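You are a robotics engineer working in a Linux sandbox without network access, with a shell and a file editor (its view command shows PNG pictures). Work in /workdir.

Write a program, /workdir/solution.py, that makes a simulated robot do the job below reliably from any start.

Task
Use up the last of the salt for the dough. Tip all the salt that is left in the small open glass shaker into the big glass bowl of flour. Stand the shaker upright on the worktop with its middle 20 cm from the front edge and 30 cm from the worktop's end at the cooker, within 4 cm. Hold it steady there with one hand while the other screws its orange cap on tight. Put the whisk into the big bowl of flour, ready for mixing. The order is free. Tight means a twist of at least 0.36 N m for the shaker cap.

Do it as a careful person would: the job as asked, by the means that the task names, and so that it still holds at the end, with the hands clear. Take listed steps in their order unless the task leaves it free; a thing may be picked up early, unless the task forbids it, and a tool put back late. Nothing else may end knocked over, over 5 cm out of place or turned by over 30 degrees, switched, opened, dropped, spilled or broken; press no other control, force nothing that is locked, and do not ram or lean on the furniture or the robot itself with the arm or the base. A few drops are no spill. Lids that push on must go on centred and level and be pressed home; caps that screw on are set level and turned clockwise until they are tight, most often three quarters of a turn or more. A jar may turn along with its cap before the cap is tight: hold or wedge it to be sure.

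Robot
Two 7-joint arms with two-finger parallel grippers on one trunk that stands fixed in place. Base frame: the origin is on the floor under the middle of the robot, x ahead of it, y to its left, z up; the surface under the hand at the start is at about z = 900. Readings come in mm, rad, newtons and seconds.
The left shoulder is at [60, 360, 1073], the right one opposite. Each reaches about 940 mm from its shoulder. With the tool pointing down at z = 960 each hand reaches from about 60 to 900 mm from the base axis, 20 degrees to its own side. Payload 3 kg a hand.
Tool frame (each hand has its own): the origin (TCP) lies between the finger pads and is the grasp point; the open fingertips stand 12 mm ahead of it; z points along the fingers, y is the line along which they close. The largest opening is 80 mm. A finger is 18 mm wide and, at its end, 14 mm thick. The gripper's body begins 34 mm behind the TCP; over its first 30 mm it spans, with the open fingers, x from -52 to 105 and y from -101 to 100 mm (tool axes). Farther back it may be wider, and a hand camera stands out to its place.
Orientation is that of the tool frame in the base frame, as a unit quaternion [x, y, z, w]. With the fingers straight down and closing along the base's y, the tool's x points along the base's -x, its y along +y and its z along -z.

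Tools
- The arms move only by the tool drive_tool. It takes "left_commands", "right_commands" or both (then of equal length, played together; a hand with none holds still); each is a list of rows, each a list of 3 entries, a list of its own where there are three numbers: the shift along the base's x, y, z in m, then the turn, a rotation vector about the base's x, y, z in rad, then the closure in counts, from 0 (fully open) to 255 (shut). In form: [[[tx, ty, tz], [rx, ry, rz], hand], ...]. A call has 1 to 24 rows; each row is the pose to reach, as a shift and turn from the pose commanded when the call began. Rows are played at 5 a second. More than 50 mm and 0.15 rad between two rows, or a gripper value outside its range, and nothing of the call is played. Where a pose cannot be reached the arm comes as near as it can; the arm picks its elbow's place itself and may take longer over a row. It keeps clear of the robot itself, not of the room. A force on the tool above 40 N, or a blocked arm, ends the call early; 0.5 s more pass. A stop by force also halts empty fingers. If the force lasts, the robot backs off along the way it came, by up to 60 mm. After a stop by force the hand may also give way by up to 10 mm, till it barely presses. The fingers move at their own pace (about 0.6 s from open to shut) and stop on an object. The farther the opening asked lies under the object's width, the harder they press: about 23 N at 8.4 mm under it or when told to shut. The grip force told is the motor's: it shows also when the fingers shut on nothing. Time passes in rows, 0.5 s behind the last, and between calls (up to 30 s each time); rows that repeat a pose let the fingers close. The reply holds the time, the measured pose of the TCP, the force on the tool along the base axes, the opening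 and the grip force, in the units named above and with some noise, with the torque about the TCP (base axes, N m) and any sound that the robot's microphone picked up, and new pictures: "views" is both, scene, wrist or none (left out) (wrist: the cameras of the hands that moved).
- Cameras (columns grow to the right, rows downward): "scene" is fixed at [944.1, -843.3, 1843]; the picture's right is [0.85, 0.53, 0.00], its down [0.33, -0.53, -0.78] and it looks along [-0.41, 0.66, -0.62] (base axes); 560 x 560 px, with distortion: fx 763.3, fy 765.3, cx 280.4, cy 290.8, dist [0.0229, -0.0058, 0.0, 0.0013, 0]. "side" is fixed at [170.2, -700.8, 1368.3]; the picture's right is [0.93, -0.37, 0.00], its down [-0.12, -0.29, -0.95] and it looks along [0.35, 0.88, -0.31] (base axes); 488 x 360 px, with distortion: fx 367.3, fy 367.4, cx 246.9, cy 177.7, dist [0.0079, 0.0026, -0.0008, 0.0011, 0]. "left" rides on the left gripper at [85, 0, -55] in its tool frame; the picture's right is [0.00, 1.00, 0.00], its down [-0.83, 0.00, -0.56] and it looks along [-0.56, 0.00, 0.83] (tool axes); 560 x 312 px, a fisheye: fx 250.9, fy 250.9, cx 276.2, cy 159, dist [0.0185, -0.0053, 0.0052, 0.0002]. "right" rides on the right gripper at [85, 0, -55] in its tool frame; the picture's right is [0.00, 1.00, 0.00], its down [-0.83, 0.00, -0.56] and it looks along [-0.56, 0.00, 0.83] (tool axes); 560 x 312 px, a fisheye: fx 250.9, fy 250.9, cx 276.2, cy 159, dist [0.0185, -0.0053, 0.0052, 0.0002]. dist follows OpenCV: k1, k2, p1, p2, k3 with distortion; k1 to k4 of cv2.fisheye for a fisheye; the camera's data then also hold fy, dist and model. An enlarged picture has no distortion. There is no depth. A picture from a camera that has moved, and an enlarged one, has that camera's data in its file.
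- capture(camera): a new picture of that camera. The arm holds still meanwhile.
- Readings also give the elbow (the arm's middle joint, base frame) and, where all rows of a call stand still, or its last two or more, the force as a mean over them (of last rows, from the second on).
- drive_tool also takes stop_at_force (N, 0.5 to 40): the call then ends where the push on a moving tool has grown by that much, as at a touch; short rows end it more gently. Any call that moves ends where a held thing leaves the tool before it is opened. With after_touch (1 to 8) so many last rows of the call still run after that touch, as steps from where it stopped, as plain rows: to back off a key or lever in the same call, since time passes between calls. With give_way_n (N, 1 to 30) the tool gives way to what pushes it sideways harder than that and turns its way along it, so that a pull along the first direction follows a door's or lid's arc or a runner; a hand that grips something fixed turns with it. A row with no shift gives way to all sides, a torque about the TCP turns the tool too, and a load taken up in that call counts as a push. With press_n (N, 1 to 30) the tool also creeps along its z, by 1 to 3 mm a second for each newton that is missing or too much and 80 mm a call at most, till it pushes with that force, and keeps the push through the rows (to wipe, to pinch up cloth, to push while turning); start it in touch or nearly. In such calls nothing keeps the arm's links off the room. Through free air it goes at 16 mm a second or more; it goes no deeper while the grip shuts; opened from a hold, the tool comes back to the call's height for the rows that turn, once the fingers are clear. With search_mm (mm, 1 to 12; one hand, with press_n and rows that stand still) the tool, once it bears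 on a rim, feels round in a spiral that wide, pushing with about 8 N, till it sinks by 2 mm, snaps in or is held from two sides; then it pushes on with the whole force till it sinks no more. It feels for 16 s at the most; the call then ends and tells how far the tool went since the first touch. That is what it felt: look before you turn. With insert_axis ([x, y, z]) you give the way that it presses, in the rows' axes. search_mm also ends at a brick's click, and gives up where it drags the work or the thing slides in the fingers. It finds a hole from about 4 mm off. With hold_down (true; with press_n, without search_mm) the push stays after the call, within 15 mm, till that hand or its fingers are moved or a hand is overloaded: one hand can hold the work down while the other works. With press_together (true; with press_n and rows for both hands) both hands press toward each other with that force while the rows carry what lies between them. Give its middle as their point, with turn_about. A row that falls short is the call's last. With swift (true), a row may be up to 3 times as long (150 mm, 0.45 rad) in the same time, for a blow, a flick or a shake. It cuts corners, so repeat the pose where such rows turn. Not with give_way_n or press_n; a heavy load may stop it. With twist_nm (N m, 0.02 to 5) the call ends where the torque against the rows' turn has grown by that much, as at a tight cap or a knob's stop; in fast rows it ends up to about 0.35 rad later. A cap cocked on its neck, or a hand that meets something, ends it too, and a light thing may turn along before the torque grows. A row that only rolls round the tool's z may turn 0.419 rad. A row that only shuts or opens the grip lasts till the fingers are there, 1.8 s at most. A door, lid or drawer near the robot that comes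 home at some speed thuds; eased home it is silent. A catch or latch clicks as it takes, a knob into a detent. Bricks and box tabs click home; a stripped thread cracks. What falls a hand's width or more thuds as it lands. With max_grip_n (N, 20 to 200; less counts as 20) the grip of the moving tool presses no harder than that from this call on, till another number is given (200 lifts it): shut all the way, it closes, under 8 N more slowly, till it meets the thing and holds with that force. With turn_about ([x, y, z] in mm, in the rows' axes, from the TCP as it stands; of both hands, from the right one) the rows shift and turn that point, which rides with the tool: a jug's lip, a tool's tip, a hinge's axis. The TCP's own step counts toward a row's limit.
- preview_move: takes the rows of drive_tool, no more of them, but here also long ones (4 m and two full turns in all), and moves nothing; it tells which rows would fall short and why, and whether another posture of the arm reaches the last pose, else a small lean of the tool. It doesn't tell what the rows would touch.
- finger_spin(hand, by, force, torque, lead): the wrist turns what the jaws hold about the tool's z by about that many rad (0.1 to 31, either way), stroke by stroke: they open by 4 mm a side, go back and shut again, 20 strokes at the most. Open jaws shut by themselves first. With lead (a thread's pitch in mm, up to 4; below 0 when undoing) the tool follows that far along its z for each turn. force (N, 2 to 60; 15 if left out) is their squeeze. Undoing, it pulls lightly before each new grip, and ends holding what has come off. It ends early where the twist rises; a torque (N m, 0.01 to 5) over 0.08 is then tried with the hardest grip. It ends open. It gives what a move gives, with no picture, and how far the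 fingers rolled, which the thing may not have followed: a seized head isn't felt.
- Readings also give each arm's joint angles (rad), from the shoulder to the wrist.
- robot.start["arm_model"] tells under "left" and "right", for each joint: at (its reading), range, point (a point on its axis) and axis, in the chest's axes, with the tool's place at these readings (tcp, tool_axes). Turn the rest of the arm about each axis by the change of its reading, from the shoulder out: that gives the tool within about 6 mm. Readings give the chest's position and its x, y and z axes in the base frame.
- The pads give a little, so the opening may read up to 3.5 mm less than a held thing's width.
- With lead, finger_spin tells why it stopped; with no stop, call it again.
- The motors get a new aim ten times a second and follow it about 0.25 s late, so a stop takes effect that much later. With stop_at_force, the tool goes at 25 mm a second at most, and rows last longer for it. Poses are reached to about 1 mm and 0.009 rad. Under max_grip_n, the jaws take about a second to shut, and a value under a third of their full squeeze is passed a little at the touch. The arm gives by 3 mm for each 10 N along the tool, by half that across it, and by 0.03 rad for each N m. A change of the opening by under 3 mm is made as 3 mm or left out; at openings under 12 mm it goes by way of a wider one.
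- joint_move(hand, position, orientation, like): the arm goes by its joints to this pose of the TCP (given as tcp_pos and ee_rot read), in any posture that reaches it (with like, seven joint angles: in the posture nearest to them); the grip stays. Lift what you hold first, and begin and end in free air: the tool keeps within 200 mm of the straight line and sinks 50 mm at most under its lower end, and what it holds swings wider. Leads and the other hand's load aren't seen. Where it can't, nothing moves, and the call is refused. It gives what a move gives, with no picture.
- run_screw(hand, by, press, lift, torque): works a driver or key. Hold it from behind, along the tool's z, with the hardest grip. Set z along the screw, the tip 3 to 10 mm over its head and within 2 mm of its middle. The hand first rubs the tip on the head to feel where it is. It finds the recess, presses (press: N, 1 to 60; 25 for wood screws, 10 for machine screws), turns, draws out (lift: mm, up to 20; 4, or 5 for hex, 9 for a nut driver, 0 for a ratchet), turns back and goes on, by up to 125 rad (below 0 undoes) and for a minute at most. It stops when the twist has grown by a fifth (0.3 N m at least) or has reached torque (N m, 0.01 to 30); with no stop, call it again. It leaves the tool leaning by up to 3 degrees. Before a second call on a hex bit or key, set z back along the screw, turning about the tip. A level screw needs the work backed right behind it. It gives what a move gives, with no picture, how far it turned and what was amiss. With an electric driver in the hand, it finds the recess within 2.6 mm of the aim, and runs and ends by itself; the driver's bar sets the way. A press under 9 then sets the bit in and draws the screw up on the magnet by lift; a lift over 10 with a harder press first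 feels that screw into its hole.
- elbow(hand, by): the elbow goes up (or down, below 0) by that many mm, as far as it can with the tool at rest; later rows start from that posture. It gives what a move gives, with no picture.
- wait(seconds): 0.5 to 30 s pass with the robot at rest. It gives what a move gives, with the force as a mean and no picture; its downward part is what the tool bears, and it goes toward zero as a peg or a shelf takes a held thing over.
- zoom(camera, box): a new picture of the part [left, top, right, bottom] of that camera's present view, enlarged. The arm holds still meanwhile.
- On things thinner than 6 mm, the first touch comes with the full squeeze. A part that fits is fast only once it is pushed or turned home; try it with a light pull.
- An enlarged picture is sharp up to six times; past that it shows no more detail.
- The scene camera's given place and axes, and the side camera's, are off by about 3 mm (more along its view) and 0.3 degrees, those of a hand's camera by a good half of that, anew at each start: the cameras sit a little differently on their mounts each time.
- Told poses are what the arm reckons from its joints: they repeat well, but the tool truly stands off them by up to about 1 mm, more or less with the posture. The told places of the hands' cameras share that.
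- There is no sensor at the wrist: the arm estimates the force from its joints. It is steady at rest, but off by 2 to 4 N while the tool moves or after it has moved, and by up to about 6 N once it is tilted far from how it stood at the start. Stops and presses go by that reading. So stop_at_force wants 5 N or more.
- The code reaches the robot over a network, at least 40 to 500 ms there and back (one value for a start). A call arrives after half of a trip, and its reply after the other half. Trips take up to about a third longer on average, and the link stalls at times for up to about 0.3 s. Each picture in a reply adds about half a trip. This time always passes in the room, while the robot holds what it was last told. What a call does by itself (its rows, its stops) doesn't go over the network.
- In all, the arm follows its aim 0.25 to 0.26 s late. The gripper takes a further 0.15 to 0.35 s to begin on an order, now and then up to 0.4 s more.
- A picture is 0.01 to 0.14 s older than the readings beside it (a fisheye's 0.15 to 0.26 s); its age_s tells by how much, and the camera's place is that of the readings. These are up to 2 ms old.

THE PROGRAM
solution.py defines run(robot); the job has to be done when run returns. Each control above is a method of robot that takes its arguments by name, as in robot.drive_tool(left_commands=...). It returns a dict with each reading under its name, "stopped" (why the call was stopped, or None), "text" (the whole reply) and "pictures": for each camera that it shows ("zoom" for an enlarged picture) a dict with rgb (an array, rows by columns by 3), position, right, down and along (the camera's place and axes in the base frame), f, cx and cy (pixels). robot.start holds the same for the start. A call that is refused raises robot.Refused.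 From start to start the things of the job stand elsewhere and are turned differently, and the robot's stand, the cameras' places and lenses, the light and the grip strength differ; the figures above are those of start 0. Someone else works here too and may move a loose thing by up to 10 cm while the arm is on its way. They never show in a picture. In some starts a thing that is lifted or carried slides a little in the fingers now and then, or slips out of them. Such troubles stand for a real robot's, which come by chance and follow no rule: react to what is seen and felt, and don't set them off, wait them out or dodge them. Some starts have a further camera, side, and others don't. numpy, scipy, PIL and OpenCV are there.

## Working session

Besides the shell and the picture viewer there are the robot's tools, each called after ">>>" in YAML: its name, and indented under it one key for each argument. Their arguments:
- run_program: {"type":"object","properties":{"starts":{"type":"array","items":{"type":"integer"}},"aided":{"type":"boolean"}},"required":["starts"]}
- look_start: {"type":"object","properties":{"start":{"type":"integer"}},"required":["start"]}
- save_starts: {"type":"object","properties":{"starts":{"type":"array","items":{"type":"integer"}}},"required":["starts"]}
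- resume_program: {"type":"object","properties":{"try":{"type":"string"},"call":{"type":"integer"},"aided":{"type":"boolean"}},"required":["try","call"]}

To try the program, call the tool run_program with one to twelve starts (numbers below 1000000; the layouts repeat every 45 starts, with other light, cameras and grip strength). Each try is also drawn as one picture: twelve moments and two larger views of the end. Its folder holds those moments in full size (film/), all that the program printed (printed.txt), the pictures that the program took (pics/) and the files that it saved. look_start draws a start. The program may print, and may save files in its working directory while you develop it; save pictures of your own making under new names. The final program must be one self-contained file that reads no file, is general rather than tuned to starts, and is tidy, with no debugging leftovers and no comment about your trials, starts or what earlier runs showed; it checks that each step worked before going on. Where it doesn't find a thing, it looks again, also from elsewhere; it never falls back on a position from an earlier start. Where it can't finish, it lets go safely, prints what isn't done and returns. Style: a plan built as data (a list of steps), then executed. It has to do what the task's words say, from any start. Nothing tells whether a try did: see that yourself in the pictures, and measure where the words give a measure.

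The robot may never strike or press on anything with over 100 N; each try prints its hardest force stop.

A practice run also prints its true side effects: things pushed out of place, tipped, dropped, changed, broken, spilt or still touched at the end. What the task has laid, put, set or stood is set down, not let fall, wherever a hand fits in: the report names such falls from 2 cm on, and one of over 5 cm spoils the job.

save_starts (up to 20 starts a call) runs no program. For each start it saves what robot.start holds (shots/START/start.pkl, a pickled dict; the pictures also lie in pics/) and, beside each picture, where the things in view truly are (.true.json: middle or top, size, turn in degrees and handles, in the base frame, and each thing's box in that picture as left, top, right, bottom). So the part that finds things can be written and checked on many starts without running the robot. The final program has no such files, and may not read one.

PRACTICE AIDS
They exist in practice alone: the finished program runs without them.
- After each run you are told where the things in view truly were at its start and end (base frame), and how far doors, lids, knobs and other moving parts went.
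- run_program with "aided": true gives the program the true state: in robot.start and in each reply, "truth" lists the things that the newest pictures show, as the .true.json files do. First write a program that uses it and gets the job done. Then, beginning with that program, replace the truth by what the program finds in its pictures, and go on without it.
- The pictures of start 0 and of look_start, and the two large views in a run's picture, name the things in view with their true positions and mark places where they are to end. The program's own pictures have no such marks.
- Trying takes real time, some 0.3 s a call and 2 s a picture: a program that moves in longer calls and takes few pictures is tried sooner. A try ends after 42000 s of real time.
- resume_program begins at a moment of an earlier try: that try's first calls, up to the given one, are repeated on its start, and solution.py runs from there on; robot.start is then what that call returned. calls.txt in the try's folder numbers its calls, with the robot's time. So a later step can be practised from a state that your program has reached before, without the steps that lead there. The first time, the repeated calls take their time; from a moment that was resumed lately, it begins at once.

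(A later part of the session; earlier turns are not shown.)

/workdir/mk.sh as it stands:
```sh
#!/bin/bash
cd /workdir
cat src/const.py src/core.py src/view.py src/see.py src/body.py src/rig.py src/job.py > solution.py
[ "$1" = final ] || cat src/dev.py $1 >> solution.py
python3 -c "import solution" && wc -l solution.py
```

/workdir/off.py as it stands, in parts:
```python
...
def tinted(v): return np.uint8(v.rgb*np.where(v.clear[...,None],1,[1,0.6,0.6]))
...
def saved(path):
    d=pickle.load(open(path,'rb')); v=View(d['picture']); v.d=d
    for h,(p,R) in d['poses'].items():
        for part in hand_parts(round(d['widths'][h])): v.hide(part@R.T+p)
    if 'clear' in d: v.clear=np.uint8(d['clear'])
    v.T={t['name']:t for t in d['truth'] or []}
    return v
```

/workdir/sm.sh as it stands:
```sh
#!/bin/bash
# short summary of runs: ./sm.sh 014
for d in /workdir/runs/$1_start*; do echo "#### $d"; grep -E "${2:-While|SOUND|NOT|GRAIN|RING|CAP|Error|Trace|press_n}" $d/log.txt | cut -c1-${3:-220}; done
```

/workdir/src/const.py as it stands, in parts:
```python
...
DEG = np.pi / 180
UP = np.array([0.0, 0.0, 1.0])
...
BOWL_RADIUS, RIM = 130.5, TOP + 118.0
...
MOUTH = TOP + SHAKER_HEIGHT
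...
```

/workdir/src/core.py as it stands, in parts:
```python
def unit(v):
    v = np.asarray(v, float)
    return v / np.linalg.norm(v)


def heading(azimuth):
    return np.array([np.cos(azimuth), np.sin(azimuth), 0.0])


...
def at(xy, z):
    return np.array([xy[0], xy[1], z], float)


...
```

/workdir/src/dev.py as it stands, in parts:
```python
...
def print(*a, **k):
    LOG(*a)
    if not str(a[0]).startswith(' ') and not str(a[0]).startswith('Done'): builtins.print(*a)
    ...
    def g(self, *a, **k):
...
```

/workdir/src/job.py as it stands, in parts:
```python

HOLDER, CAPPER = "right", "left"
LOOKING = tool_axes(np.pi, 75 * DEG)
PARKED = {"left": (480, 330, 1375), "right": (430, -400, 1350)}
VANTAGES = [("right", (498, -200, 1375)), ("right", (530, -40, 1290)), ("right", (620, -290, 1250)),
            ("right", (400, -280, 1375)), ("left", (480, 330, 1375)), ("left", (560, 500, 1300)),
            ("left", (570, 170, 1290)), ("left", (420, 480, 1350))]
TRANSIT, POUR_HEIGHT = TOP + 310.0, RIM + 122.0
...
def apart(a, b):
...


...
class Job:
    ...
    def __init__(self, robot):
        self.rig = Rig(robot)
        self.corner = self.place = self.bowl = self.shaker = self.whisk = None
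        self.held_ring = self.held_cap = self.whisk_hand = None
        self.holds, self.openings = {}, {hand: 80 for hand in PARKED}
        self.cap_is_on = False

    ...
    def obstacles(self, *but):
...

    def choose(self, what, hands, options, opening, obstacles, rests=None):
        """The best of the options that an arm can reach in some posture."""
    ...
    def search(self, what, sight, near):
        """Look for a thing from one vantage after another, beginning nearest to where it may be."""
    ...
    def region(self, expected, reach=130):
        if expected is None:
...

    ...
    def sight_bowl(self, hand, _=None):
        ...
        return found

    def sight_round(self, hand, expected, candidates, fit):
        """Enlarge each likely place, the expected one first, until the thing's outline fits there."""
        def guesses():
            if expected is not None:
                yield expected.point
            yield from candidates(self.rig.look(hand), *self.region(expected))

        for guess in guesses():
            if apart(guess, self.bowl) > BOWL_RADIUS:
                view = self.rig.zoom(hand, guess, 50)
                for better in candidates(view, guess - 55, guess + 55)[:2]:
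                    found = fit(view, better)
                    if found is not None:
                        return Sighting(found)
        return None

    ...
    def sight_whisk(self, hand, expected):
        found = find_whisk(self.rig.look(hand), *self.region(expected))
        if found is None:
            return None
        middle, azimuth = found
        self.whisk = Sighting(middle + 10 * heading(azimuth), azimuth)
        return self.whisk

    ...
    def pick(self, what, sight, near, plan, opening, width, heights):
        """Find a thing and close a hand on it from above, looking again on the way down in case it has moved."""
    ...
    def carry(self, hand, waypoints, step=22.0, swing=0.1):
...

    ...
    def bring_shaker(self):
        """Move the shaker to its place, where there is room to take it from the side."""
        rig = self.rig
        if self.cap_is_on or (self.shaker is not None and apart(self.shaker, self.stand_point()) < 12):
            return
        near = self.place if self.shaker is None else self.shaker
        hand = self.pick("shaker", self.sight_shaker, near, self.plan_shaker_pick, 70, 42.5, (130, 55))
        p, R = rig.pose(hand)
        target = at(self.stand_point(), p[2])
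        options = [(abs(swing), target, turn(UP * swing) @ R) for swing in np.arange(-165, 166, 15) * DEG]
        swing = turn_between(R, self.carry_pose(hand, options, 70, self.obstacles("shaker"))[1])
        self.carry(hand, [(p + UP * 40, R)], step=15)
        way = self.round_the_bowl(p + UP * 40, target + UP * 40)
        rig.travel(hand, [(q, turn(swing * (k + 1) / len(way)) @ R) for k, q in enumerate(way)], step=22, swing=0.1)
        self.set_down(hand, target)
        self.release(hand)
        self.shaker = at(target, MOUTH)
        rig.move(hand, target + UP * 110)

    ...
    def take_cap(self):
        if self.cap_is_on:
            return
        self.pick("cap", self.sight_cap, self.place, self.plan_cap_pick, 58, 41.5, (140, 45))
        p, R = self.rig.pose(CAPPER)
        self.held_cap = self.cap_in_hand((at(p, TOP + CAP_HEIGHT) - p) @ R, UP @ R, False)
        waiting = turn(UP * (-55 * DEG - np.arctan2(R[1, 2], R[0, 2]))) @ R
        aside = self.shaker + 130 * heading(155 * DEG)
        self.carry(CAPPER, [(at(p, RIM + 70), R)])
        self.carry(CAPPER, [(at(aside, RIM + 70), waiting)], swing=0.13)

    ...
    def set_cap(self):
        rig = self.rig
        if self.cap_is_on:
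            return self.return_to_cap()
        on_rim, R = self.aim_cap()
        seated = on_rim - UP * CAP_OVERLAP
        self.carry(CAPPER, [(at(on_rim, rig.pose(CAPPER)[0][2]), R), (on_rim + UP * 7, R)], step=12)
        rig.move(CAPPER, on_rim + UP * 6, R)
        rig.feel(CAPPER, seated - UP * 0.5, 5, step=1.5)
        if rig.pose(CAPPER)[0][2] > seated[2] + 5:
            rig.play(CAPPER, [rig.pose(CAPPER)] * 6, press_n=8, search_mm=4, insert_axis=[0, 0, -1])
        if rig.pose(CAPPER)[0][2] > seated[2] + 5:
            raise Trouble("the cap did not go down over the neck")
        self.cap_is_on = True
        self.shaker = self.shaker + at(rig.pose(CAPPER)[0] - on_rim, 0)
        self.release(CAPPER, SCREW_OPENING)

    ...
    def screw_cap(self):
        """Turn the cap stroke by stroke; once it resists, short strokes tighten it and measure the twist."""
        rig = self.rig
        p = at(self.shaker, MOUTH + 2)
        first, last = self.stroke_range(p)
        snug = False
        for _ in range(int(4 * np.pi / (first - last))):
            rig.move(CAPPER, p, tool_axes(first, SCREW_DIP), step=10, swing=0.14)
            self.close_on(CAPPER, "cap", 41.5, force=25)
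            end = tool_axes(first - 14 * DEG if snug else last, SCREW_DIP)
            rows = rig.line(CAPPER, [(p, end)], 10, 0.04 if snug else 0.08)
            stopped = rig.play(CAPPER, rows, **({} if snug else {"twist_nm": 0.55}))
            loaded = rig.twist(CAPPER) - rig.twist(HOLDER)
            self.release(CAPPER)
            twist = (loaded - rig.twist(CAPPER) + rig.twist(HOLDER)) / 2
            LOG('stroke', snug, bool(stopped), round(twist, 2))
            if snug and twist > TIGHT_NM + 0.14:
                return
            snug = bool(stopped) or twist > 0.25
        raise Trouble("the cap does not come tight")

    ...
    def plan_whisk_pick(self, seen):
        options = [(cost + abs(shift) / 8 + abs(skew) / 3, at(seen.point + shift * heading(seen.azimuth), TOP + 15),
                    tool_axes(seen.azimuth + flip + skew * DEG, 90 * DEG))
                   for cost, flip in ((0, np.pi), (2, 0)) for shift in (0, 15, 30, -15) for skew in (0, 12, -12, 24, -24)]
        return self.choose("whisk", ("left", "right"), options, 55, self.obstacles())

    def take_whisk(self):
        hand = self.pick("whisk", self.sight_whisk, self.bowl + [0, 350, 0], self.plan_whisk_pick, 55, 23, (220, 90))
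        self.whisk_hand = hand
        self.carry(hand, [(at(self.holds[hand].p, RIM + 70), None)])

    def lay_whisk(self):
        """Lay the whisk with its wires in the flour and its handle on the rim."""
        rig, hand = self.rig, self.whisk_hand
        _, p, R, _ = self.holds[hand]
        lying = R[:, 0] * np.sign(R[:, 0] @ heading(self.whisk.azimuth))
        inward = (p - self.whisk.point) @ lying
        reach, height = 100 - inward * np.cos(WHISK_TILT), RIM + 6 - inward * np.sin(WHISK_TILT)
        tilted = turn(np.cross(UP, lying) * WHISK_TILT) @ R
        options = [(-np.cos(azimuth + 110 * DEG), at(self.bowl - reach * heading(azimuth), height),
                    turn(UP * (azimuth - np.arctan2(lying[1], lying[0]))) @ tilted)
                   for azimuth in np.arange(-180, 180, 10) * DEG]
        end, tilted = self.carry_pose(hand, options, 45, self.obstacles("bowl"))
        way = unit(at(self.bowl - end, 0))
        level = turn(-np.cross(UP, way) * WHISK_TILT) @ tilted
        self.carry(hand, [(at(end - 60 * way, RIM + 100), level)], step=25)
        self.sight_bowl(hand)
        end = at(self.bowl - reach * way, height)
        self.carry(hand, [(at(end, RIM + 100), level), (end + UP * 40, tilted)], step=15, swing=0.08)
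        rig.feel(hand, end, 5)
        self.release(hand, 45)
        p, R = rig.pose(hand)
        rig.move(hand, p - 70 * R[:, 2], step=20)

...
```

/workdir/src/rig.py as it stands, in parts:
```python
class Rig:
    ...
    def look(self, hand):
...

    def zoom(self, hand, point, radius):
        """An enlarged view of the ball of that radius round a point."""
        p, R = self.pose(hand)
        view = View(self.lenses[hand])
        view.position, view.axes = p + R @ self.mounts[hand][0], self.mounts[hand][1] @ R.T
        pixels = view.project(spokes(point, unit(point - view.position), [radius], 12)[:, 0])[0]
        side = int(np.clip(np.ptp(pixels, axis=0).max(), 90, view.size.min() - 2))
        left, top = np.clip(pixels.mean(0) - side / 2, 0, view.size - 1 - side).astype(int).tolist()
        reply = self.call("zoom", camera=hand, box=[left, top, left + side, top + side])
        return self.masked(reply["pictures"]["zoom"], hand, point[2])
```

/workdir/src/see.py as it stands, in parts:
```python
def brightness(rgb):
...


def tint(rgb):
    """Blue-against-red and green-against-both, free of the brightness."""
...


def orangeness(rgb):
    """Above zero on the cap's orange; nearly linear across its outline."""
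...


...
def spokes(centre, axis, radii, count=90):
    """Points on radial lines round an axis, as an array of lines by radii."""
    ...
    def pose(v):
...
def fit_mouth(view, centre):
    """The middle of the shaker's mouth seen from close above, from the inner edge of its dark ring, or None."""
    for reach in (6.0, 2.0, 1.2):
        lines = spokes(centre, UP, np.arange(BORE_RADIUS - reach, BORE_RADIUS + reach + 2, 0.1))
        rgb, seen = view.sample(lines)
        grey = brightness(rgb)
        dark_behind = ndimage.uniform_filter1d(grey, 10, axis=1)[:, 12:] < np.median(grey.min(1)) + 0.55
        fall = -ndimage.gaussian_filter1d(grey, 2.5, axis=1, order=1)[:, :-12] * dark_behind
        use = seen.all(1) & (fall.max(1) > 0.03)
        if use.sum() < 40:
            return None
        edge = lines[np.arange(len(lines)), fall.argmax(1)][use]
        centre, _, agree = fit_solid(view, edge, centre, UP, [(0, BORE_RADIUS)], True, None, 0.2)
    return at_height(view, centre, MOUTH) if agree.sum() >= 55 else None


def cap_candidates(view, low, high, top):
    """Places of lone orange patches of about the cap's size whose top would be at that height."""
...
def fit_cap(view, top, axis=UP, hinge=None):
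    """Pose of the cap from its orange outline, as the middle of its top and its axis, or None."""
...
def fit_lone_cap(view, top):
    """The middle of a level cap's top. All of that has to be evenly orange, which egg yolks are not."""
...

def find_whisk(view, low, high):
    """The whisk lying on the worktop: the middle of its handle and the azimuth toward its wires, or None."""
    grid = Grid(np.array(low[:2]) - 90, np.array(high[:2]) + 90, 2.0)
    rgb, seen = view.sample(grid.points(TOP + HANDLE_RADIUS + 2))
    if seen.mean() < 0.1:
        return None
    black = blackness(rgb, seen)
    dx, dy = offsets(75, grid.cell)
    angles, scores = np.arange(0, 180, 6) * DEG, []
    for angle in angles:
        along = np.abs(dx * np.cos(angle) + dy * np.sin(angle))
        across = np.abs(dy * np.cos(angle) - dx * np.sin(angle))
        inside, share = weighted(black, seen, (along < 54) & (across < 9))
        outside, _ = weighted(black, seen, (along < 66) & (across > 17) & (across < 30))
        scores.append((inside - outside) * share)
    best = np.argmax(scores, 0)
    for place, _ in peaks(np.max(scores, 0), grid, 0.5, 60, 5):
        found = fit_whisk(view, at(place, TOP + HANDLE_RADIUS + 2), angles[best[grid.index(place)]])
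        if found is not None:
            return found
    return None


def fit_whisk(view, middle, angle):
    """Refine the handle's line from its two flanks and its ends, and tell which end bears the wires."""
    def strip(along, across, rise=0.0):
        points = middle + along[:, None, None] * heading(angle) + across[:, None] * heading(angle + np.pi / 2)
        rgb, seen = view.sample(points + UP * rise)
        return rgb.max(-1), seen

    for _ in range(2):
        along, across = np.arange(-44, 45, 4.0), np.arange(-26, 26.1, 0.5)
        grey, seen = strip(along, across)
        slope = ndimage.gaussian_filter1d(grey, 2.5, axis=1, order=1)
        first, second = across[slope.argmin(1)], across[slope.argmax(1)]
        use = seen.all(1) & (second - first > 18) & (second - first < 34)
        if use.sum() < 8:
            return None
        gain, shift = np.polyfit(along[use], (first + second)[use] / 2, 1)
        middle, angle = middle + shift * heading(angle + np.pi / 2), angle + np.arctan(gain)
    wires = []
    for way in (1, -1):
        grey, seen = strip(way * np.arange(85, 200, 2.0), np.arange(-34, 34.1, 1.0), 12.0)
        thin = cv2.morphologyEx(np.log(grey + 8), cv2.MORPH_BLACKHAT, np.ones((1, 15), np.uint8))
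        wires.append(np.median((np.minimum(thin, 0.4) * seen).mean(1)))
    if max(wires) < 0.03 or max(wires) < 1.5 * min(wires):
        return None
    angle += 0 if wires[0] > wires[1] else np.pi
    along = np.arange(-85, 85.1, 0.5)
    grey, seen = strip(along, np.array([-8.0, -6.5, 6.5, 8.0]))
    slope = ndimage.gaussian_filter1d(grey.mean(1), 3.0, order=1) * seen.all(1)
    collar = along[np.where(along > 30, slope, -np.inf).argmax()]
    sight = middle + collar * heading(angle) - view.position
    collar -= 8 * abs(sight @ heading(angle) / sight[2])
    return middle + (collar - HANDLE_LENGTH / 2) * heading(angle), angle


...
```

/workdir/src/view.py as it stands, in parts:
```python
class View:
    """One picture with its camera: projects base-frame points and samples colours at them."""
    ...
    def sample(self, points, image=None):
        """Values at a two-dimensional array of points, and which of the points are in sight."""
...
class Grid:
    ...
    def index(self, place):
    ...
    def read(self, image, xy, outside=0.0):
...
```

```bash
cd /workdir && ./sm.sh 019 'SOUND|GRAIN after|CAP|HANDLE|press_n|stroke True' 110 | tr '\n' ';' | sed 's/####/\n/g' | cut -c1-420; echo; sed -n '/== take_cap/,$p' runs/019_start9/log.txt | cut -c1-130 | head -34
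```

```text
 /workdir/runs/019_start10;GRAIN after 0.69050366;CAP [ 0.7 -3.   0.2] dz 0.1 tilt 0.0;CAP [ 0.1 -1.5 -0.3] dz 0.3 tilt 2.2;stroke True False 0.65;HANDLE 0.39103487;HANDLE 0.4513871;HANDLE 0.6265278;HANDLE 0.50563025;HANDLE 0.4886303;HANDLE 0.37640676;HANDLE 0.31365326;HANDLE 0.22997244;
 /workdir/runs/019_start11;GRAIN after 1.0646286;CAP [ 1.4 -0.3 -1.4] dz 1.8 tilt 0.0;CAP [0.6 0.7 0.1] dz 0.2 tilt 1.5;stroke True False 0.54;HANDLE 0.87942326;
 /workdir/runs/019_start12;GRAIN after 1.1059357;CAP [-3.   1.1  2.4] dz -3.4 tilt -0.0;CAP [0.9 0.3 0.3] dz 0.1 tilt 1.2;stroke True False 0.65;HANDLE 0.85582346;
 /workdir/runs/019_start13;GRAIN after 0.6220144;CAP [-0.4  2.1 -0.1] dz -0.1 tilt 0.0;CAP [ 0.7 -1.2 -0. ] dz 0.4 tilt 1.4;stroke True False 0.68;HANDLE 0.91966754;
 /workdir/runs/019_start14;GRAIN after 1.1122454;CAP [-2.6  1.6  2.1] dz -3.0 tilt 0.0;CAP [-0.  -1.4 -0.3] dz 0.3 tilt 1.3;stroke True False 0.45;stroke True False 0.43;stroke True False 0.56;HANDLE 0.9244706;
 /workdir/runs/019_start15;GRAIN after 0.7962795;CAP [-0.6  1.   0.2] dz -0.5 tilt -0.0;CAP [ 0.7 -1.4 -0.2] dz 0.4 tilt 2.9;stroke True False 0.74;HANDLE 0.55714875;HANDLE 0.6211661;HANDLE 0.48819685;HANDLE 0.3980051;HANDLE 0.48322648;HANDLE 0.42580485;HANDLE 0.2084292;HANDLE 0.2506374;
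 /workdir/runs/019_start16;GRAIN after 1.0800215;CAP [-3.5  0.9  2.8] dz -4.1 tilt 0.0;CAP [-0.9  0.4 -0.9] dz 0.5 tilt 4.4;  [82] t163.6 drive_tool left n6 [594.5, -150.8, 1000.0] F[2.1, -0.7, 0.9] w41.1 press_n=8 STOP stopped in row;stroke True False 0.31;stroke True False 0.22;stroke True False 0.39;stroke True False 0.43;stroke True False 0.59;HANDLE 0.91255665;
 /workdir/runs/019_start7;GRAIN after 0.7596463;CAP [-0.9  1.5  0.6] dz -0.9 tilt -0.0;CAP [-0.9 -1.5 -0.9] dz 0.5 tilt 1.0;stroke True False 0.55;HANDLE 0.9354459;
 /workdir/runs/019_start8;GRAIN after 1.0938932;CAP [ 0.1  0.4 -0. ] dz 0.1 tilt 0.0;CAP [ 0.4 -1.   0.6] dz -0.3 tilt 1.5;stroke True False 0.79;HANDLE 0.9357374;
 /workdir/runs/019_start9;GRAIN after 0.8706232;HANDLE 0.8964323;

== take_cap
  [51] t88.5 drive_tool right n9 [648.9, -468.0, 1210.1] F[2.9, 0.3, 0.6] w79.7 
  [52] t91.0 joint_move right n0 [620.4, -290.0, 1249.9] F[0.8, 0.6, 3.3] w79.7 
  [53] tNone capture right
  [54] tNone zoom right
    -> sight_cap Sighting(point=array([ 482.4, -199.8,  921.5]), azimuth=0.0)
    -> choose cap left [ 482.4 -199.8  916.7] [35. 65.] [ 1.2  0.6 -0.1  0.8 -0.4  1.8 -1.4] room 31
  [55] t93.6 drive_tool right n7 [429.9, -400.1, 1350.0] F[1.6, 1.1, 1.3] w79.7 
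  [56] t96.6 joint_move left n0 [412.7, -248.5, 1210.2] F[-1.0, 0.9, -1.5] w80.0 
  [57] t97.7 drive_tool left n3 [413.1, -248.2, 1210.5] F[-0.9, 1.1, -1.5] w80.0 
  [58] t99.7 drive_tool left n7 [482.7, -199.3, 1056.2] F[-4.1, 0.3, 0.0] w80.0 
  [59] tNone zoom left
    -> sight_cap Sighting(point=array([ 479.9, -197.6,  921.5]), azimuth=0.0)
  [60] t101.2 drive_tool left n4 [479.9, -198.2, 961.6] F[-1.3, 0.7, -1.6] w80.0 
  [61] tNone zoom left
  [62] tNone capture left
  [63] tNone zoom left
    -> sight_cap None
  [64] t104.1 drive_tool left n10 [410.1, -246.9, 1210.6] F[0.0, 2.0, -1.1] w80.0 
  [65] t106.9 joint_move left n0 [479.4, 330.3, 1374.8] F[-0.7, -0.1, -2.6] w80.0 
  [66] t108.8 drive_tool right n6 [497.3, -200.1, 1374.5] F[-0.4, -0.9, 3.3] w79.7 
  [67] tNone capture right
  [68] tNone zoom right
    -> sight_cap Sighting(point=array([ 482.5, -199.6,  921.5]), azimuth=0.0)
    -> choose cap left [ 482.5 -199.6  916.7] [35. 65.] [ 1.2  0.6 -0.1  0.8 -0.4  1.8 -1.4] room 31
  [69] t111.2 drive_tool right n6 [430.4, -400.1, 1350.2] F[-1.2, 0.8, 1.9] w79.7 
  [70] t114.0 joint_move left n0 [413.3, -247.5, 1209.9] F[-1.2, 1.4, -0.1] w80.0 
  [71] t115.2 drive_tool left n3 [413.4, -247.6, 1210.2] F[-0.7, 1.2, 0.0] w80.0 
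  [72] t117.2 drive_tool left n7 [482.0, -200.3, 1056.7] F[-1.7, 0.7, -1.6] w80.0 
  [73] tNone zoom left
    -> sight_cap Sighting(point=array([ 480.2, -197.8,  921.5]), azimuth=0.0)
  [74] t118.6 drive_tool left n4 [480.6, -197.3, 961.7] F[-1.2, -1.1, -1.1] w80.0 
  [75] tNone zoom left
  [76] tNone capture left
```

```bash
cd /workdir && sed -n '/== take_whisk/,/== check_whisk/p' runs/019_start10/log.txt | cut -c1-140 | head -40; for s in 7 14 16; do echo "## $s"; grep -E 'choose|sight_.* None|==' runs/019_start$s/log.txt | cut -c1-70 | tr '\n' ';' | sed 's/    -> //g'; echo; done
```

```text
== take_whisk
  [125] t282.9 drive_tool left n6 [527.5, -175.1, 1210.0] F[-1.5, -0.4, 0.3] w80.0 
  [126] t287.5 joint_move left n0 [480.1, 329.6, 1375.2] F[-1.4, -0.2, 1.4] w80.0 
  [127] tNone capture left
    -> sight_whisk Sighting(point=array([564.7, 247.7, 914.5]), azimuth=np.float64(1.4254632358570904))
    -> choose whisk left [564.7 247.7 915. ] [81.7 90. ] [ 0.2 -0.1 -0.   1.9 -0.   1.4 -1.5] room 46
  [128] t293.7 joint_move left n0 [564.4, 248.1, 1209.7] F[-1.5, 0.4, 1.4] w80.0 
  [129] t295.3 drive_tool left n3 [564.5, 248.2, 1209.8] F[-1.5, 0.3, 1.6] w80.0 
  [130] t297.2 drive_tool left n4 [565.3, 247.2, 1135.4] F[-2.0, 1.2, 1.1] w80.0 
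  [131] tNone capture left
    -> sight_whisk Sighting(point=array([560.4, 239.3, 914.5]), azimuth=np.float64(4.587229701595863))
    -> choose whisk left [560.4 239.3 915. ] [82.8 90. ] [ 0.2 -0.1 -0.   1.9 -0.   1.4 -1.5] room 39
  [132] t300.1 drive_tool left n5 [564.7, 246.9, 1210.1] F[-0.8, -0.3, 0.2] w80.0 
  [133] t301.3 joint_move left n0 [560.7, 239.2, 1209.5] F[-0.7, 0.4, 1.3] w80.0 
  [134] t302.8 drive_tool left n3 [560.8, 239.5, 1209.6] F[-0.8, 0.4, 1.2] w80.0 
  [135] t304.5 drive_tool left n4 [559.9, 239.2, 1135.0] F[-1.1, 1.0, 1.3] w80.0 
  [136] tNone capture left
    -> sight_whisk Sighting(point=array([560.3, 238.9, 914.5]), azimuth=np.float64(4.588834990143252))
  [137] t307.3 drive_tool left n5 [560.7, 238.9, 1005.2] F[-0.2, 1.0, 0.6] w80.0 
  [138] tNone capture left
    -> sight_whisk Sighting(point=array([561.4, 242. , 914.5]), azimuth=np.float64(4.586858886519028))
  [139] t310.9 drive_tool left n3 [560.7, 239.0, 1005.4] F[-0.1, 0.4, 0.2] w56.1 
  [140] t315.8 drive_tool left n20 [561.0, 242.2, 914.9] F[-0.6, 0.0, 1.2] w56.1 stop_at_force=7
  [141] t317.7 drive_tool left n3 [561.0, 242.2, 915.1] F[-0.9, 0.0, 1.6] w22.5 
  [142] t320.4 drive_tool left n9 [561.0, 242.3, 1088.4] F[-2.6, -0.2, 0.5] w22.5 
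== lay_whisk
    -> carry [ 621.   111.9 1024.1] [69.6 62.2] room 226
  [143] t322.6 drive_tool left n6 [642.1, 168.0, 1117.0] F[-1.1, -0.7, -0.4] w22.5 
  [144] tNone capture left
        TRUE whisk ([670.0, 244.0, 1125.0], 8, 70.0)
    -> sight_bowl [586.   28.3 900. ]
  [145] t326.8 drive_tool left n12 [620.0, 122.3, 1064.9] F[-1.5, -0.6, 0.8] w22.5 
  [146] t330.7 drive_tool left n15 [620.5, 122.5, 1023.6] F[-1.6, 0.2, 0.6] w22.5 stop_at_force=5
  [147] t332.7 drive_tool left n3 [620.5, 122.3, 1024.0] F[-1.6, 0.2, 2.2] w44.5 
  [148] t334.6 drive_tool left n5 [609.2, 91.7, 1085.7] F[-2.8, -0.4, 1.6] w44.5 
== check_whisk
== take_whisk
  [170] tNone capture left
    -> sight_whisk None
  [171] t374.2 drive_tool left n6 [560.1, 500.5, 1299.8] F[-0.6, 0.5, 0.5] w44.5 
## 7
== survey;== bring_shaker;choose shaker left [496.5 462.7 970. ] [-45.  90.] [-0.6 -0.4  ;sight_shaker None;sight_shaker None;sight_shaker None;sight_shaker None;sight_shaker None;choose shaker left [815.9   4.7 974.8] [-30.  70.] [ 0.4  0.5  ;== lift_shaker;choose shaker right [ 550.7 -166.   963. ] [100.   8.] [-0.2  0;== pour;== stand_shaker;== check_empty;== bring_shaker;== take_cap;choose cap left [ 429.3 -151.5  916.7] [20. 65.] [ 1.2  0.1  0.;== hold_shaker;choose shaker right [ 548.9 -166.7  957. ] [100.   4.] [-0.2  0;== set_cap;== screw_cap;== leave_shaker;== check_cap;== take_whisk;choose whisk left [395.5 409.4 915. ] [-132.9   90. ] [-0.2 -0.;== lay_whisk;== check_whisk;
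## 14
== survey;== bring_shaker;choose shaker left [802.2  95.3 974.8] [-30.  70.] [ 0.3  0.3  ;== lift_shaker;choose shaker right [ 654.5 -113.4  963. ] [100.   8.] [-0.1  0;== pour;== stand_shaker;== check_empty;== bring_shaker;== take_cap;choose cap left [529.6 -98.4 916.7] [40. 65.] [ 1.   0.4  0.   ;== hold_shaker;choose shaker right [ 654.2 -113.1  957. ] [100.   4.] [-0.2  0;== set_cap;== screw_cap;== leave_shaker;== check_cap;== take_whisk;choose whisk left [633.  562.8 915. ] [62.4 90. ] [-0.3  0.2  0;== lay_whisk;== check_whisk;
## 16
== survey;== bring_shaker;choose shaker right [847.9 -75.8 974.8] [ 0. 70.] [ 0.4  0.6  0;== lift_shaker;choose shaker right [ 596. -153.  963.] [100.   8.] [-0.2  0.3 ;== pour;== stand_shaker;== check_empty;== bring_shaker;== take_cap;choose cap left [ 477.8 -150.7  916.7] [20. 65.] [ 1.1  0.2  0.;== hold_shaker;choose shaker right [ 596.9 -152.6  957. ] [100.   4.] [-0.2  0;== set_cap;== screw_cap;== leave_shaker;== check_cap;== take_whisk;choose whisk left [484.6 410.3 915. ] [-153.8   90. ] [-0.1 -0.;== lay_whisk;sight_bowl None;== check_whisk;
```

```bash
cd /workdir && grep -B4 -m1 'choose shaker left' runs/019_start7/log.txt | cut -c1-120; grep -E 'stroke [TF]' runs/019_start16/log.txt | tr '\n' ';'; cat > t8.py <<'E'
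exec(open('off.py').read())
a=saved('runs/019_start9/v061.pkl'); c=np.array([480,-198,921.5])
f=fit_cap(a,c); print(f, cap_candidates(a,c-55,c+55,921.5))
if f:
    rgb, seen = a.sample(spokes(f[0], UP, np.arange(12, 18.0)))
    even = np.abs(brightness(rgb) - np.median(brightness(rgb))) < 0.25
    print(seen.mean(),even.mean(),(orangeness(rgb)>0).mean())
L=open('runs/019_start7/log.txt').read().split('choose shaker left')[0]
n=int(re.findall(r'\[(\d+)\] tNone zoom',L)[-1]); b=saved(f'runs/019_start7/v{n:03d}.pkl')
w=[tinted(saved(f'runs/019_start10/v{n}.pkl')) for n in (127,131,136,138)]
Image.fromarray(np.vstack([np.hstack([tinted(a),tinted(b)])[60:500],np.hstack(w[:2]),np.hstack(w[2:])])).save('/tmp/m.png')
E
python3 t8.py
```

```text
  [10] tNone zoom right
  [11] tNone zoom right
  [12] tNone zoom right
    -> sight_shaker Sighting(point=array([496.5, 462.7, 998. ]), azimuth=0.0)
    -> choose shaker left [496.5 462.7 970. ] [-45.  90.] [-0.6 -0.4  0.3  2.1  0.1  1.4  2. ] room 179
stroke False False 0.06;stroke False False 0.0;stroke False False 0.04;stroke False False 0.01;stroke False False 0.18;stroke False False 0.15;stroke False False 0.09;stroke False True -0.09;stroke True False 0.31;stroke True False 0.22;stroke False True -0.23;stroke True False 0.39;stroke True False 0.43;stroke True False 0.59;(array([ 479.97, -197.72,  922.26]), array([0., 0., 1.])) [array([ 477.5, -199. ,  921.5])]
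1.0 0.8611111111111112 1.0
```

View /tmp/m.png

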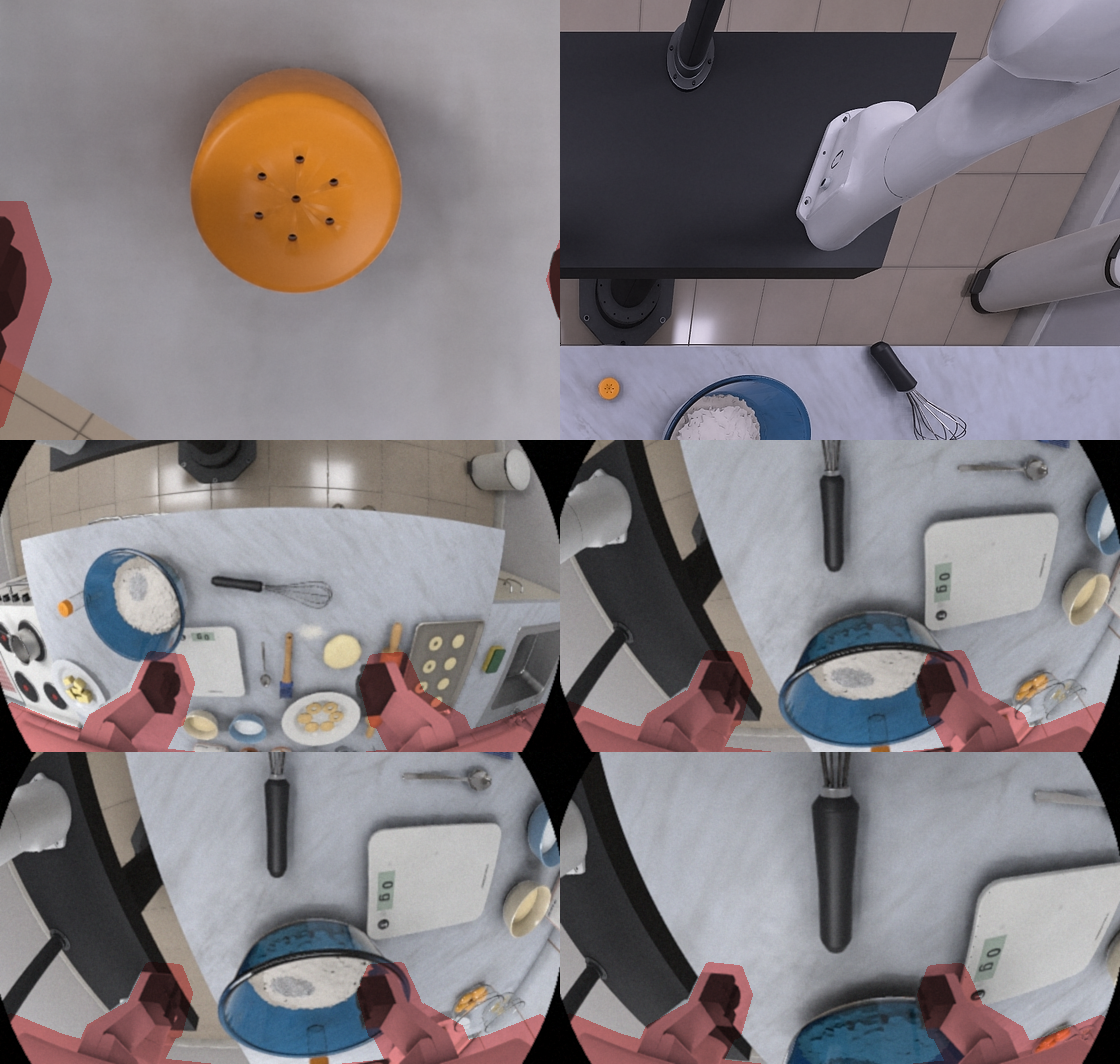

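```bash
cd /workdir && python3 - <<'E'
s=open('src/see.py').read()
s=s.replace('''    even = np.abs(brightness(rgb) - np.median(brightness(rgb))) < 0.25
''','''    grey = brightness(rgb)
    even = np.abs(grey - ndimage.uniform_filter(grey, (15, 5), mode=("wrap", "nearest"))) < 0.1
''')
s=s.replace('''def find_whisk(view, low, high):
    """The whisk lying on the worktop: the middle of its handle and the azimuth toward its wires, or None."""''',
'''def find_whisk(view, low, high, last_azimuth=None):
    """The whisk lying on the worktop: the middle of its handle and the azimuth toward its wires, or None."""''')
s=s.replace("angles[best[grid.index(place)]])","angles[best[grid.index(place)]], last_azimuth)")
s=s.replace('''def fit_whisk(view, middle, angle):
    """Refine the handle's line from its two flanks and its ends, and tell which end bears the wires."""''',
'''def fit_whisk(view, middle, angle, last_azimuth):
    """Refine the handle's line from its flanks and its collar, and tell which end bears the wires.
    From close by these may be out of sight; a handle that lies as it did then still points as it did."""''')
a=s.index("    wires = []\n"); b=s.index("    along = np.arange(-85, 85.1, 0.5)")
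s=s[:a]+'''    if last_azimuth is not None and abs(np.cos(angle - last_azimuth)) > 0.8:
        angle += 0 if np.cos(angle - last_azimuth) > 0 else np.pi
    else:
        wires = []
        for way in (1, -1):
            rgb, seen = strip(way * np.arange(85, 200, 2.0), np.arange(-34, 34.1, 1.0), 12.0)
            thin = cv2.morphologyEx(np.log(rgb.max(-1) + 8), cv2.MORPH_BLACKHAT, np.ones((1, 15), np.uint8))
            off_bowl = (tint(rgb)[..., 0] > 0.5).mean(1) < 0.1
            wires.append(np.median((np.minimum(thin, 0.4) * seen).mean(1) * off_bowl))
        if max(wires) < 0.03 or max(wires) < 2 * min(wires):
            return None
        angle += 0 if wires[0] > wires[1] else np.pi
'''+s[b:]
s=s.replace('''        rgb, seen = view.sample(points + UP * rise)
        return rgb.max(-1), seen
''','''        return view.sample(points + UP * rise)
''')
s=s.replace('''        grey, seen = strip(along, across)
        slope = ndimage.gaussian_filter1d(grey, 2.5''','''        rgb, seen = strip(along, across)
        slope = ndimage.gaussian_filter1d(rgb.max(-1), 2.5''')
s=s.replace('''    grey, seen = strip(along, np.array([-8.0, -6.5, 6.5, 8.0]))
    slope = ndimage.gaussian_filter1d(grey.mean(1), 3.0''','''    rgb, seen = strip(along, np.array([-8.0, -6.5, 6.5, 8.0]))
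    slope = ndimage.gaussian_filter1d(rgb.max(-1).mean(1), 3.0''')
open('src/see.py','w').write(s)
s=open('src/job.py').read()
s=s.replace("find_whisk(self.rig.look(hand), *self.region(expected))","find_whisk(self.rig.look(hand), *self.region(expected), expected and expected.azimuth)")
s=s.replace('''            if apart(guess, self.bowl) > BOWL_RADIUS:
''','''            eye = self.rig.camera(hand).position
            if apart(guess, self.bowl) > BOWL_RADIUS and apart(guess, eye) < 1.2 * (eye[2] - guess[2]):
''')
s=s.replace('''VANTAGES = [("right", (498, -200, 1375)), ("right", (530, -40, 1290)), ("right", (620, -290, 1250)),
            ("right", (400, -280, 1375)), ("left", (480, 330, 1375)), ("left", (560, 500, 1300)),
            ("left", (570, 170, 1290)), ("left", (420, 480, 1350))]''',
'''VANTAGES = [("right", (498, -200, 1375)), ("right", (640, -90, 1300)), ("right", (640, -290, 1290)),
            ("right", (400, -280, 1375)), ("right", (530, -20, 1290)), ("left", (480, 330, 1375)),
            ("left", (560, 500, 1300)), ("left", (640, 140, 1300)), ("left", (420, 480, 1350))]''')
s=s.replace("near = self.place if self.shaker is None else self.shaker","near = self.corner + [320, 380, 0] if self.shaker is None else self.shaker")
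s=s.replace('self.pick("cap", self.sight_cap, self.place,','self.pick("cap", self.sight_cap, self.place - [100, 0, 0],')
open('src/job.py','w').write(s)
s=open('src/rig.py').read()
s=s.replace('''    def zoom(self, hand, point, radius):
        """An enlarged view of the ball of that radius round a point."""
        p, R = self.pose(hand)
        view = View(self.lenses[hand])
        view.position, view.axes = p + R @ self.mounts[hand][0], self.mounts[hand][1] @ R.T
''','''    def camera(self, hand):
        """The hand's camera where it is now, without a new picture."""
        p, R = self.pose(hand)
        view = View(self.lenses[hand])
        view.position, view.axes = p + R @ self.mounts[hand][0], self.mounts[hand][1] @ R.T
        return view

    def zoom(self, hand, point, radius):
        """An enlarged view of the ball of that radius round a point."""
        view = self.camera(hand)
''')
open('src/rig.py','w').write(s)
E
cat > t13.py <<'E'
# offline: whisk finder on all saved wide views, cap evenness on all saved zooms
exec(open('off.py').read())
bad=0;n=0;none=0;E=[]
for d in sorted(glob.glob('runs/01[79]_start*')):
    W=None
    for f in sorted(glob.glob(d+'/v*.pkl')):
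        v=saved(f)
        if v.dist is None or 'whisk' not in v.T or v.T['whisk']['centre'][2]>925 or v.position[2]<1280: continue
        w=v.T['whisk']; c=np.array(w['centre']); az=w['yaw']*DEG
        r=find_whisk(v,np.array([350,-450,0]),np.array([1000,900,0])); n+=1
        if r is None: none+=1; continue
        e=r[0][:2]-(c-79*heading(az))[:2]; da=(r[1]-az+np.pi)%(2*np.pi)-np.pi
        if np.linalg.norm(e)>15 or abs(da)>0.15: bad+=1; print(f,v.position,e,np.degrees(da))
print(n,none,bad)
for f,c in (('runs/019_start9/v061.pkl',[480,-198,921.5]),('runs/016_start0/v088.pkl',[974.2,-178,921.5]),('runs/016_start0/v054.pkl',[427.2,-149.3,921.5])):
    a=saved(f); g=fit_cap(a,np.array(c))
    if g is None: print('nofit'); continue
    rgb, seen = a.sample(spokes(g[0], UP, np.arange(12, 18.0))); grey=brightness(rgb)
    print(f,(np.abs(grey - ndimage.uniform_filter(grey, (15, 5), mode=("wrap", "nearest"))) < 0.1).mean(),fit_lone_cap(a,np.array(c)))
E
python3 t13.py; sed -n '/== set_cap/,/== leave/p' runs/019_start16/log.txt | grep -E 'TRUE|press_n|stop_at|MOUTH|range|twist_nm.*STOP' | cut -c1-120
```

```text
runs/017_start3/v005.pkl [ 429.7 -199.6 1448.2] [ 0.13 19.16] -1.1959504908091965
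runs/017_start3/v009.pkl [ 429.8 -199.7 1449.3] [ 1.64 20.3 ] -1.1197605975439873
runs/017_start3/v053.pkl [ 430.2 -200.3 1448.6] [ 0.83 16.33] -1.3820169670407276
runs/017_start3/v090.pkl [ 430.2 -199.3 1449.1] [ 1.04 18.34] -1.2038936749914877
runs/017_start3/v127.pkl [ 430.1 -199.5 1448.8] [ 1.65 19.26] -1.1356747125962783
runs/017_start3/v164.pkl [ 429.3 -199.5 1448.5] [ 1.51 18.78] -1.2052827018926409
runs/017_start6/v005.pkl [ 429.4 -199.8 1448.8] [ 5.38 15.12] -0.4998412720674227
runs/017_start6/v091.pkl [ 429.1 -200.6 1448.9] [ 6.1  16.48] -0.8994320579598213
runs/019_start10/v053.pkl [ 551.5 -289.9 1323.4] [ -6.95 -50.76] 0.6261879656569833
runs/019_start13/v005.pkl [ 429.  -200.5 1448.2] [-1.49 16.49] 0.5070486480053462
runs/019_start13/v009.pkl [ 429.4 -200.7 1448.7] [-1.32 17.5 ] 0.5318476777708269
runs/019_start14/v009.pkl [ 461.9  -40.2 1363.5] [10.16 16.75] -1.4833858649772749
runs/019_start14/v055.pkl [ 461.2  -39.9 1364.2] [ 8.24 16.62] -1.7027658171912756
runs/019_start15/v038.pkl [ 412.6  329.  1451. ] [ 4.16 43.67] -0.8471042699159637
127 34 14
runs/019_start9/v061.pkl 1.0 [ 479.7  -197.91  921.5 ]
runs/016_start0/v088.pkl 0.6537037037037037 None
runs/016_start0/v054.pkl 1.0 [ 427.21 -149.36  921.5 ]
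        TRUE shaker cap ([573.0, -113.0, 1038.0], 3, -164.0)
MOUTH [ 593.1 -150.   998. ]
  [81] t157.1 drive_tool left n16 [595.9, -152.4, 1015.1] F[1.4, 0.4, 2.0] w41.4 stop_at_force=5 STOP stopped in row 7 (
  [82] t163.6 drive_tool left n6 [594.5, -150.8, 1000.0] F[2.1, -0.7, 0.9] w41.1 press_n=8 STOP stopped in row 6 (left h
    -> stroke_range (np.float64(-0.17453292519943295), np.float64(-1.0122909661567112))
  [114] t235.4 drive_tool left n12 [592.8, -148.0, 1000.3] F[1.0, -2.3, -0.6] w41.8 twist_nm=0.55 STOP stopped in row 7 
  [126] t257.1 drive_tool left n12 [591.9, -148.0, 1000.4] F[1.0, -2.6, 2.2] w41.8 twist_nm=0.55 STOP stopped in row 2 (
```

```bash
cd /workdir && python3 - <<'E'
s=open('src/job.py').read()
s=s.replace('''        self.shaker = self.shaker + at(rig.pose(CAPPER)[0] - on_rim, 0)
''','''        ahead = unit(at(R[:, 2], 0))
        by_capper = rig.pose(CAPPER)[0] + ((self.shaker - on_rim) @ ahead) * ahead
        self.shaker = at((by_capper + rig.pose(HOLDER)[0]) / 2, MOUTH)
''')
s=s.replace("first - 14 * DEG","first - 17 * DEG")
s=s.replace('''        return self.choose("whisk", ("left", "right"), options, 55, self.obstacles())''','''        return self.choose("whisk", [WHISKER], options, 55, self.obstacles())''')
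s=s.replace('''        hand = self.pick("whisk", self.sight_whisk, self.bowl + [0, 350, 0], self.plan_whisk_pick, 55, 23, (220, 90))
        self.whisk_hand = hand
        self.carry(hand, [(at(self.holds[hand].p, RIM + 70), None)])''','''        self.pick("whisk", self.sight_whisk, PARKED[WHISKER], self.plan_whisk_pick, 55, 23, (220, 90))
        self.carry(WHISKER, [(at(self.holds[WHISKER].p, RIM + 70), None)])''')
s=s.replace("rig, hand = self.rig, self.whisk_hand","rig, hand = self.rig, WHISKER")
s=s.replace("        self.sight_bowl(hand)\n        end =","        self.search(\"bowl\", self.sight_bowl, PARKED[HOLDER])\n        end =")
s=s.replace('HOLDER, CAPPER = "right", "left"','HOLDER, CAPPER, WHISKER = "right", "left", "left"').replace("self.held_ring = self.held_cap = self.whisk_hand = None","self.held_ring = self.held_cap = None")
open('src/job.py','w').write(s)
E
./mk.sh; for d in runs/01[79]_start*; do echo -n "${d#runs/}: "; for t in 'whisk' 'glass mixing bowl' 'shaker cap' 'salt shaker'; do grep "TRUE $t" $d/log.txt | grep -oE '\(\[[^]]*\]' | awk -F'[][,]' -v t="${t:0:8}" '{ if ($4+0 < (t=="whisk"?925:t=="shaker c"?913:960)) { if (NR>1 && n && ($2-x)^2+($3-y)^2>100) printf "%s(%d,%d)->(%d,%d) ", t,x,y,$2,$3; x=$2;y=$3;n=1 } }'; done; echo; done
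```

```text
1356 solution.py
017_start0: salt sha(738,-44)->(542,-173) salt sha(543,-173)->(553,-166) 
017_start1: salt sha(727,-159)->(602,-168) 
017_start3: salt sha(751,-160)->(548,-147) 
017_start4: salt sha(835,-86)->(605,-161) 
017_start5: salt sha(684,-260)->(598,-216) 
017_start6: salt sha(784,-104)->(700,-134) salt sha(700,-134)->(651,-153) 
019_start10: salt sha(746,-226)->(596,-211) 
019_start11: salt sha(711,-17)->(562,-166) salt sha(563,-166)->(552,-167) 
019_start12: salt sha(714,-162)->(597,-212) 
019_start13: salt sha(642,-210)->(555,-158) 
019_start14: salt sha(805,96)->(656,-113) 
019_start15: salt sha(869,-104)->(595,-162) 
019_start16: salt sha(851,-74)->(594,-153) 
019_start7: salt sha(819,6)->(551,-166) 
019_start8: salt sha(745,-157)->(547,-163) 
019_start9: salt sha(725,-208)->(600,-198) 
```

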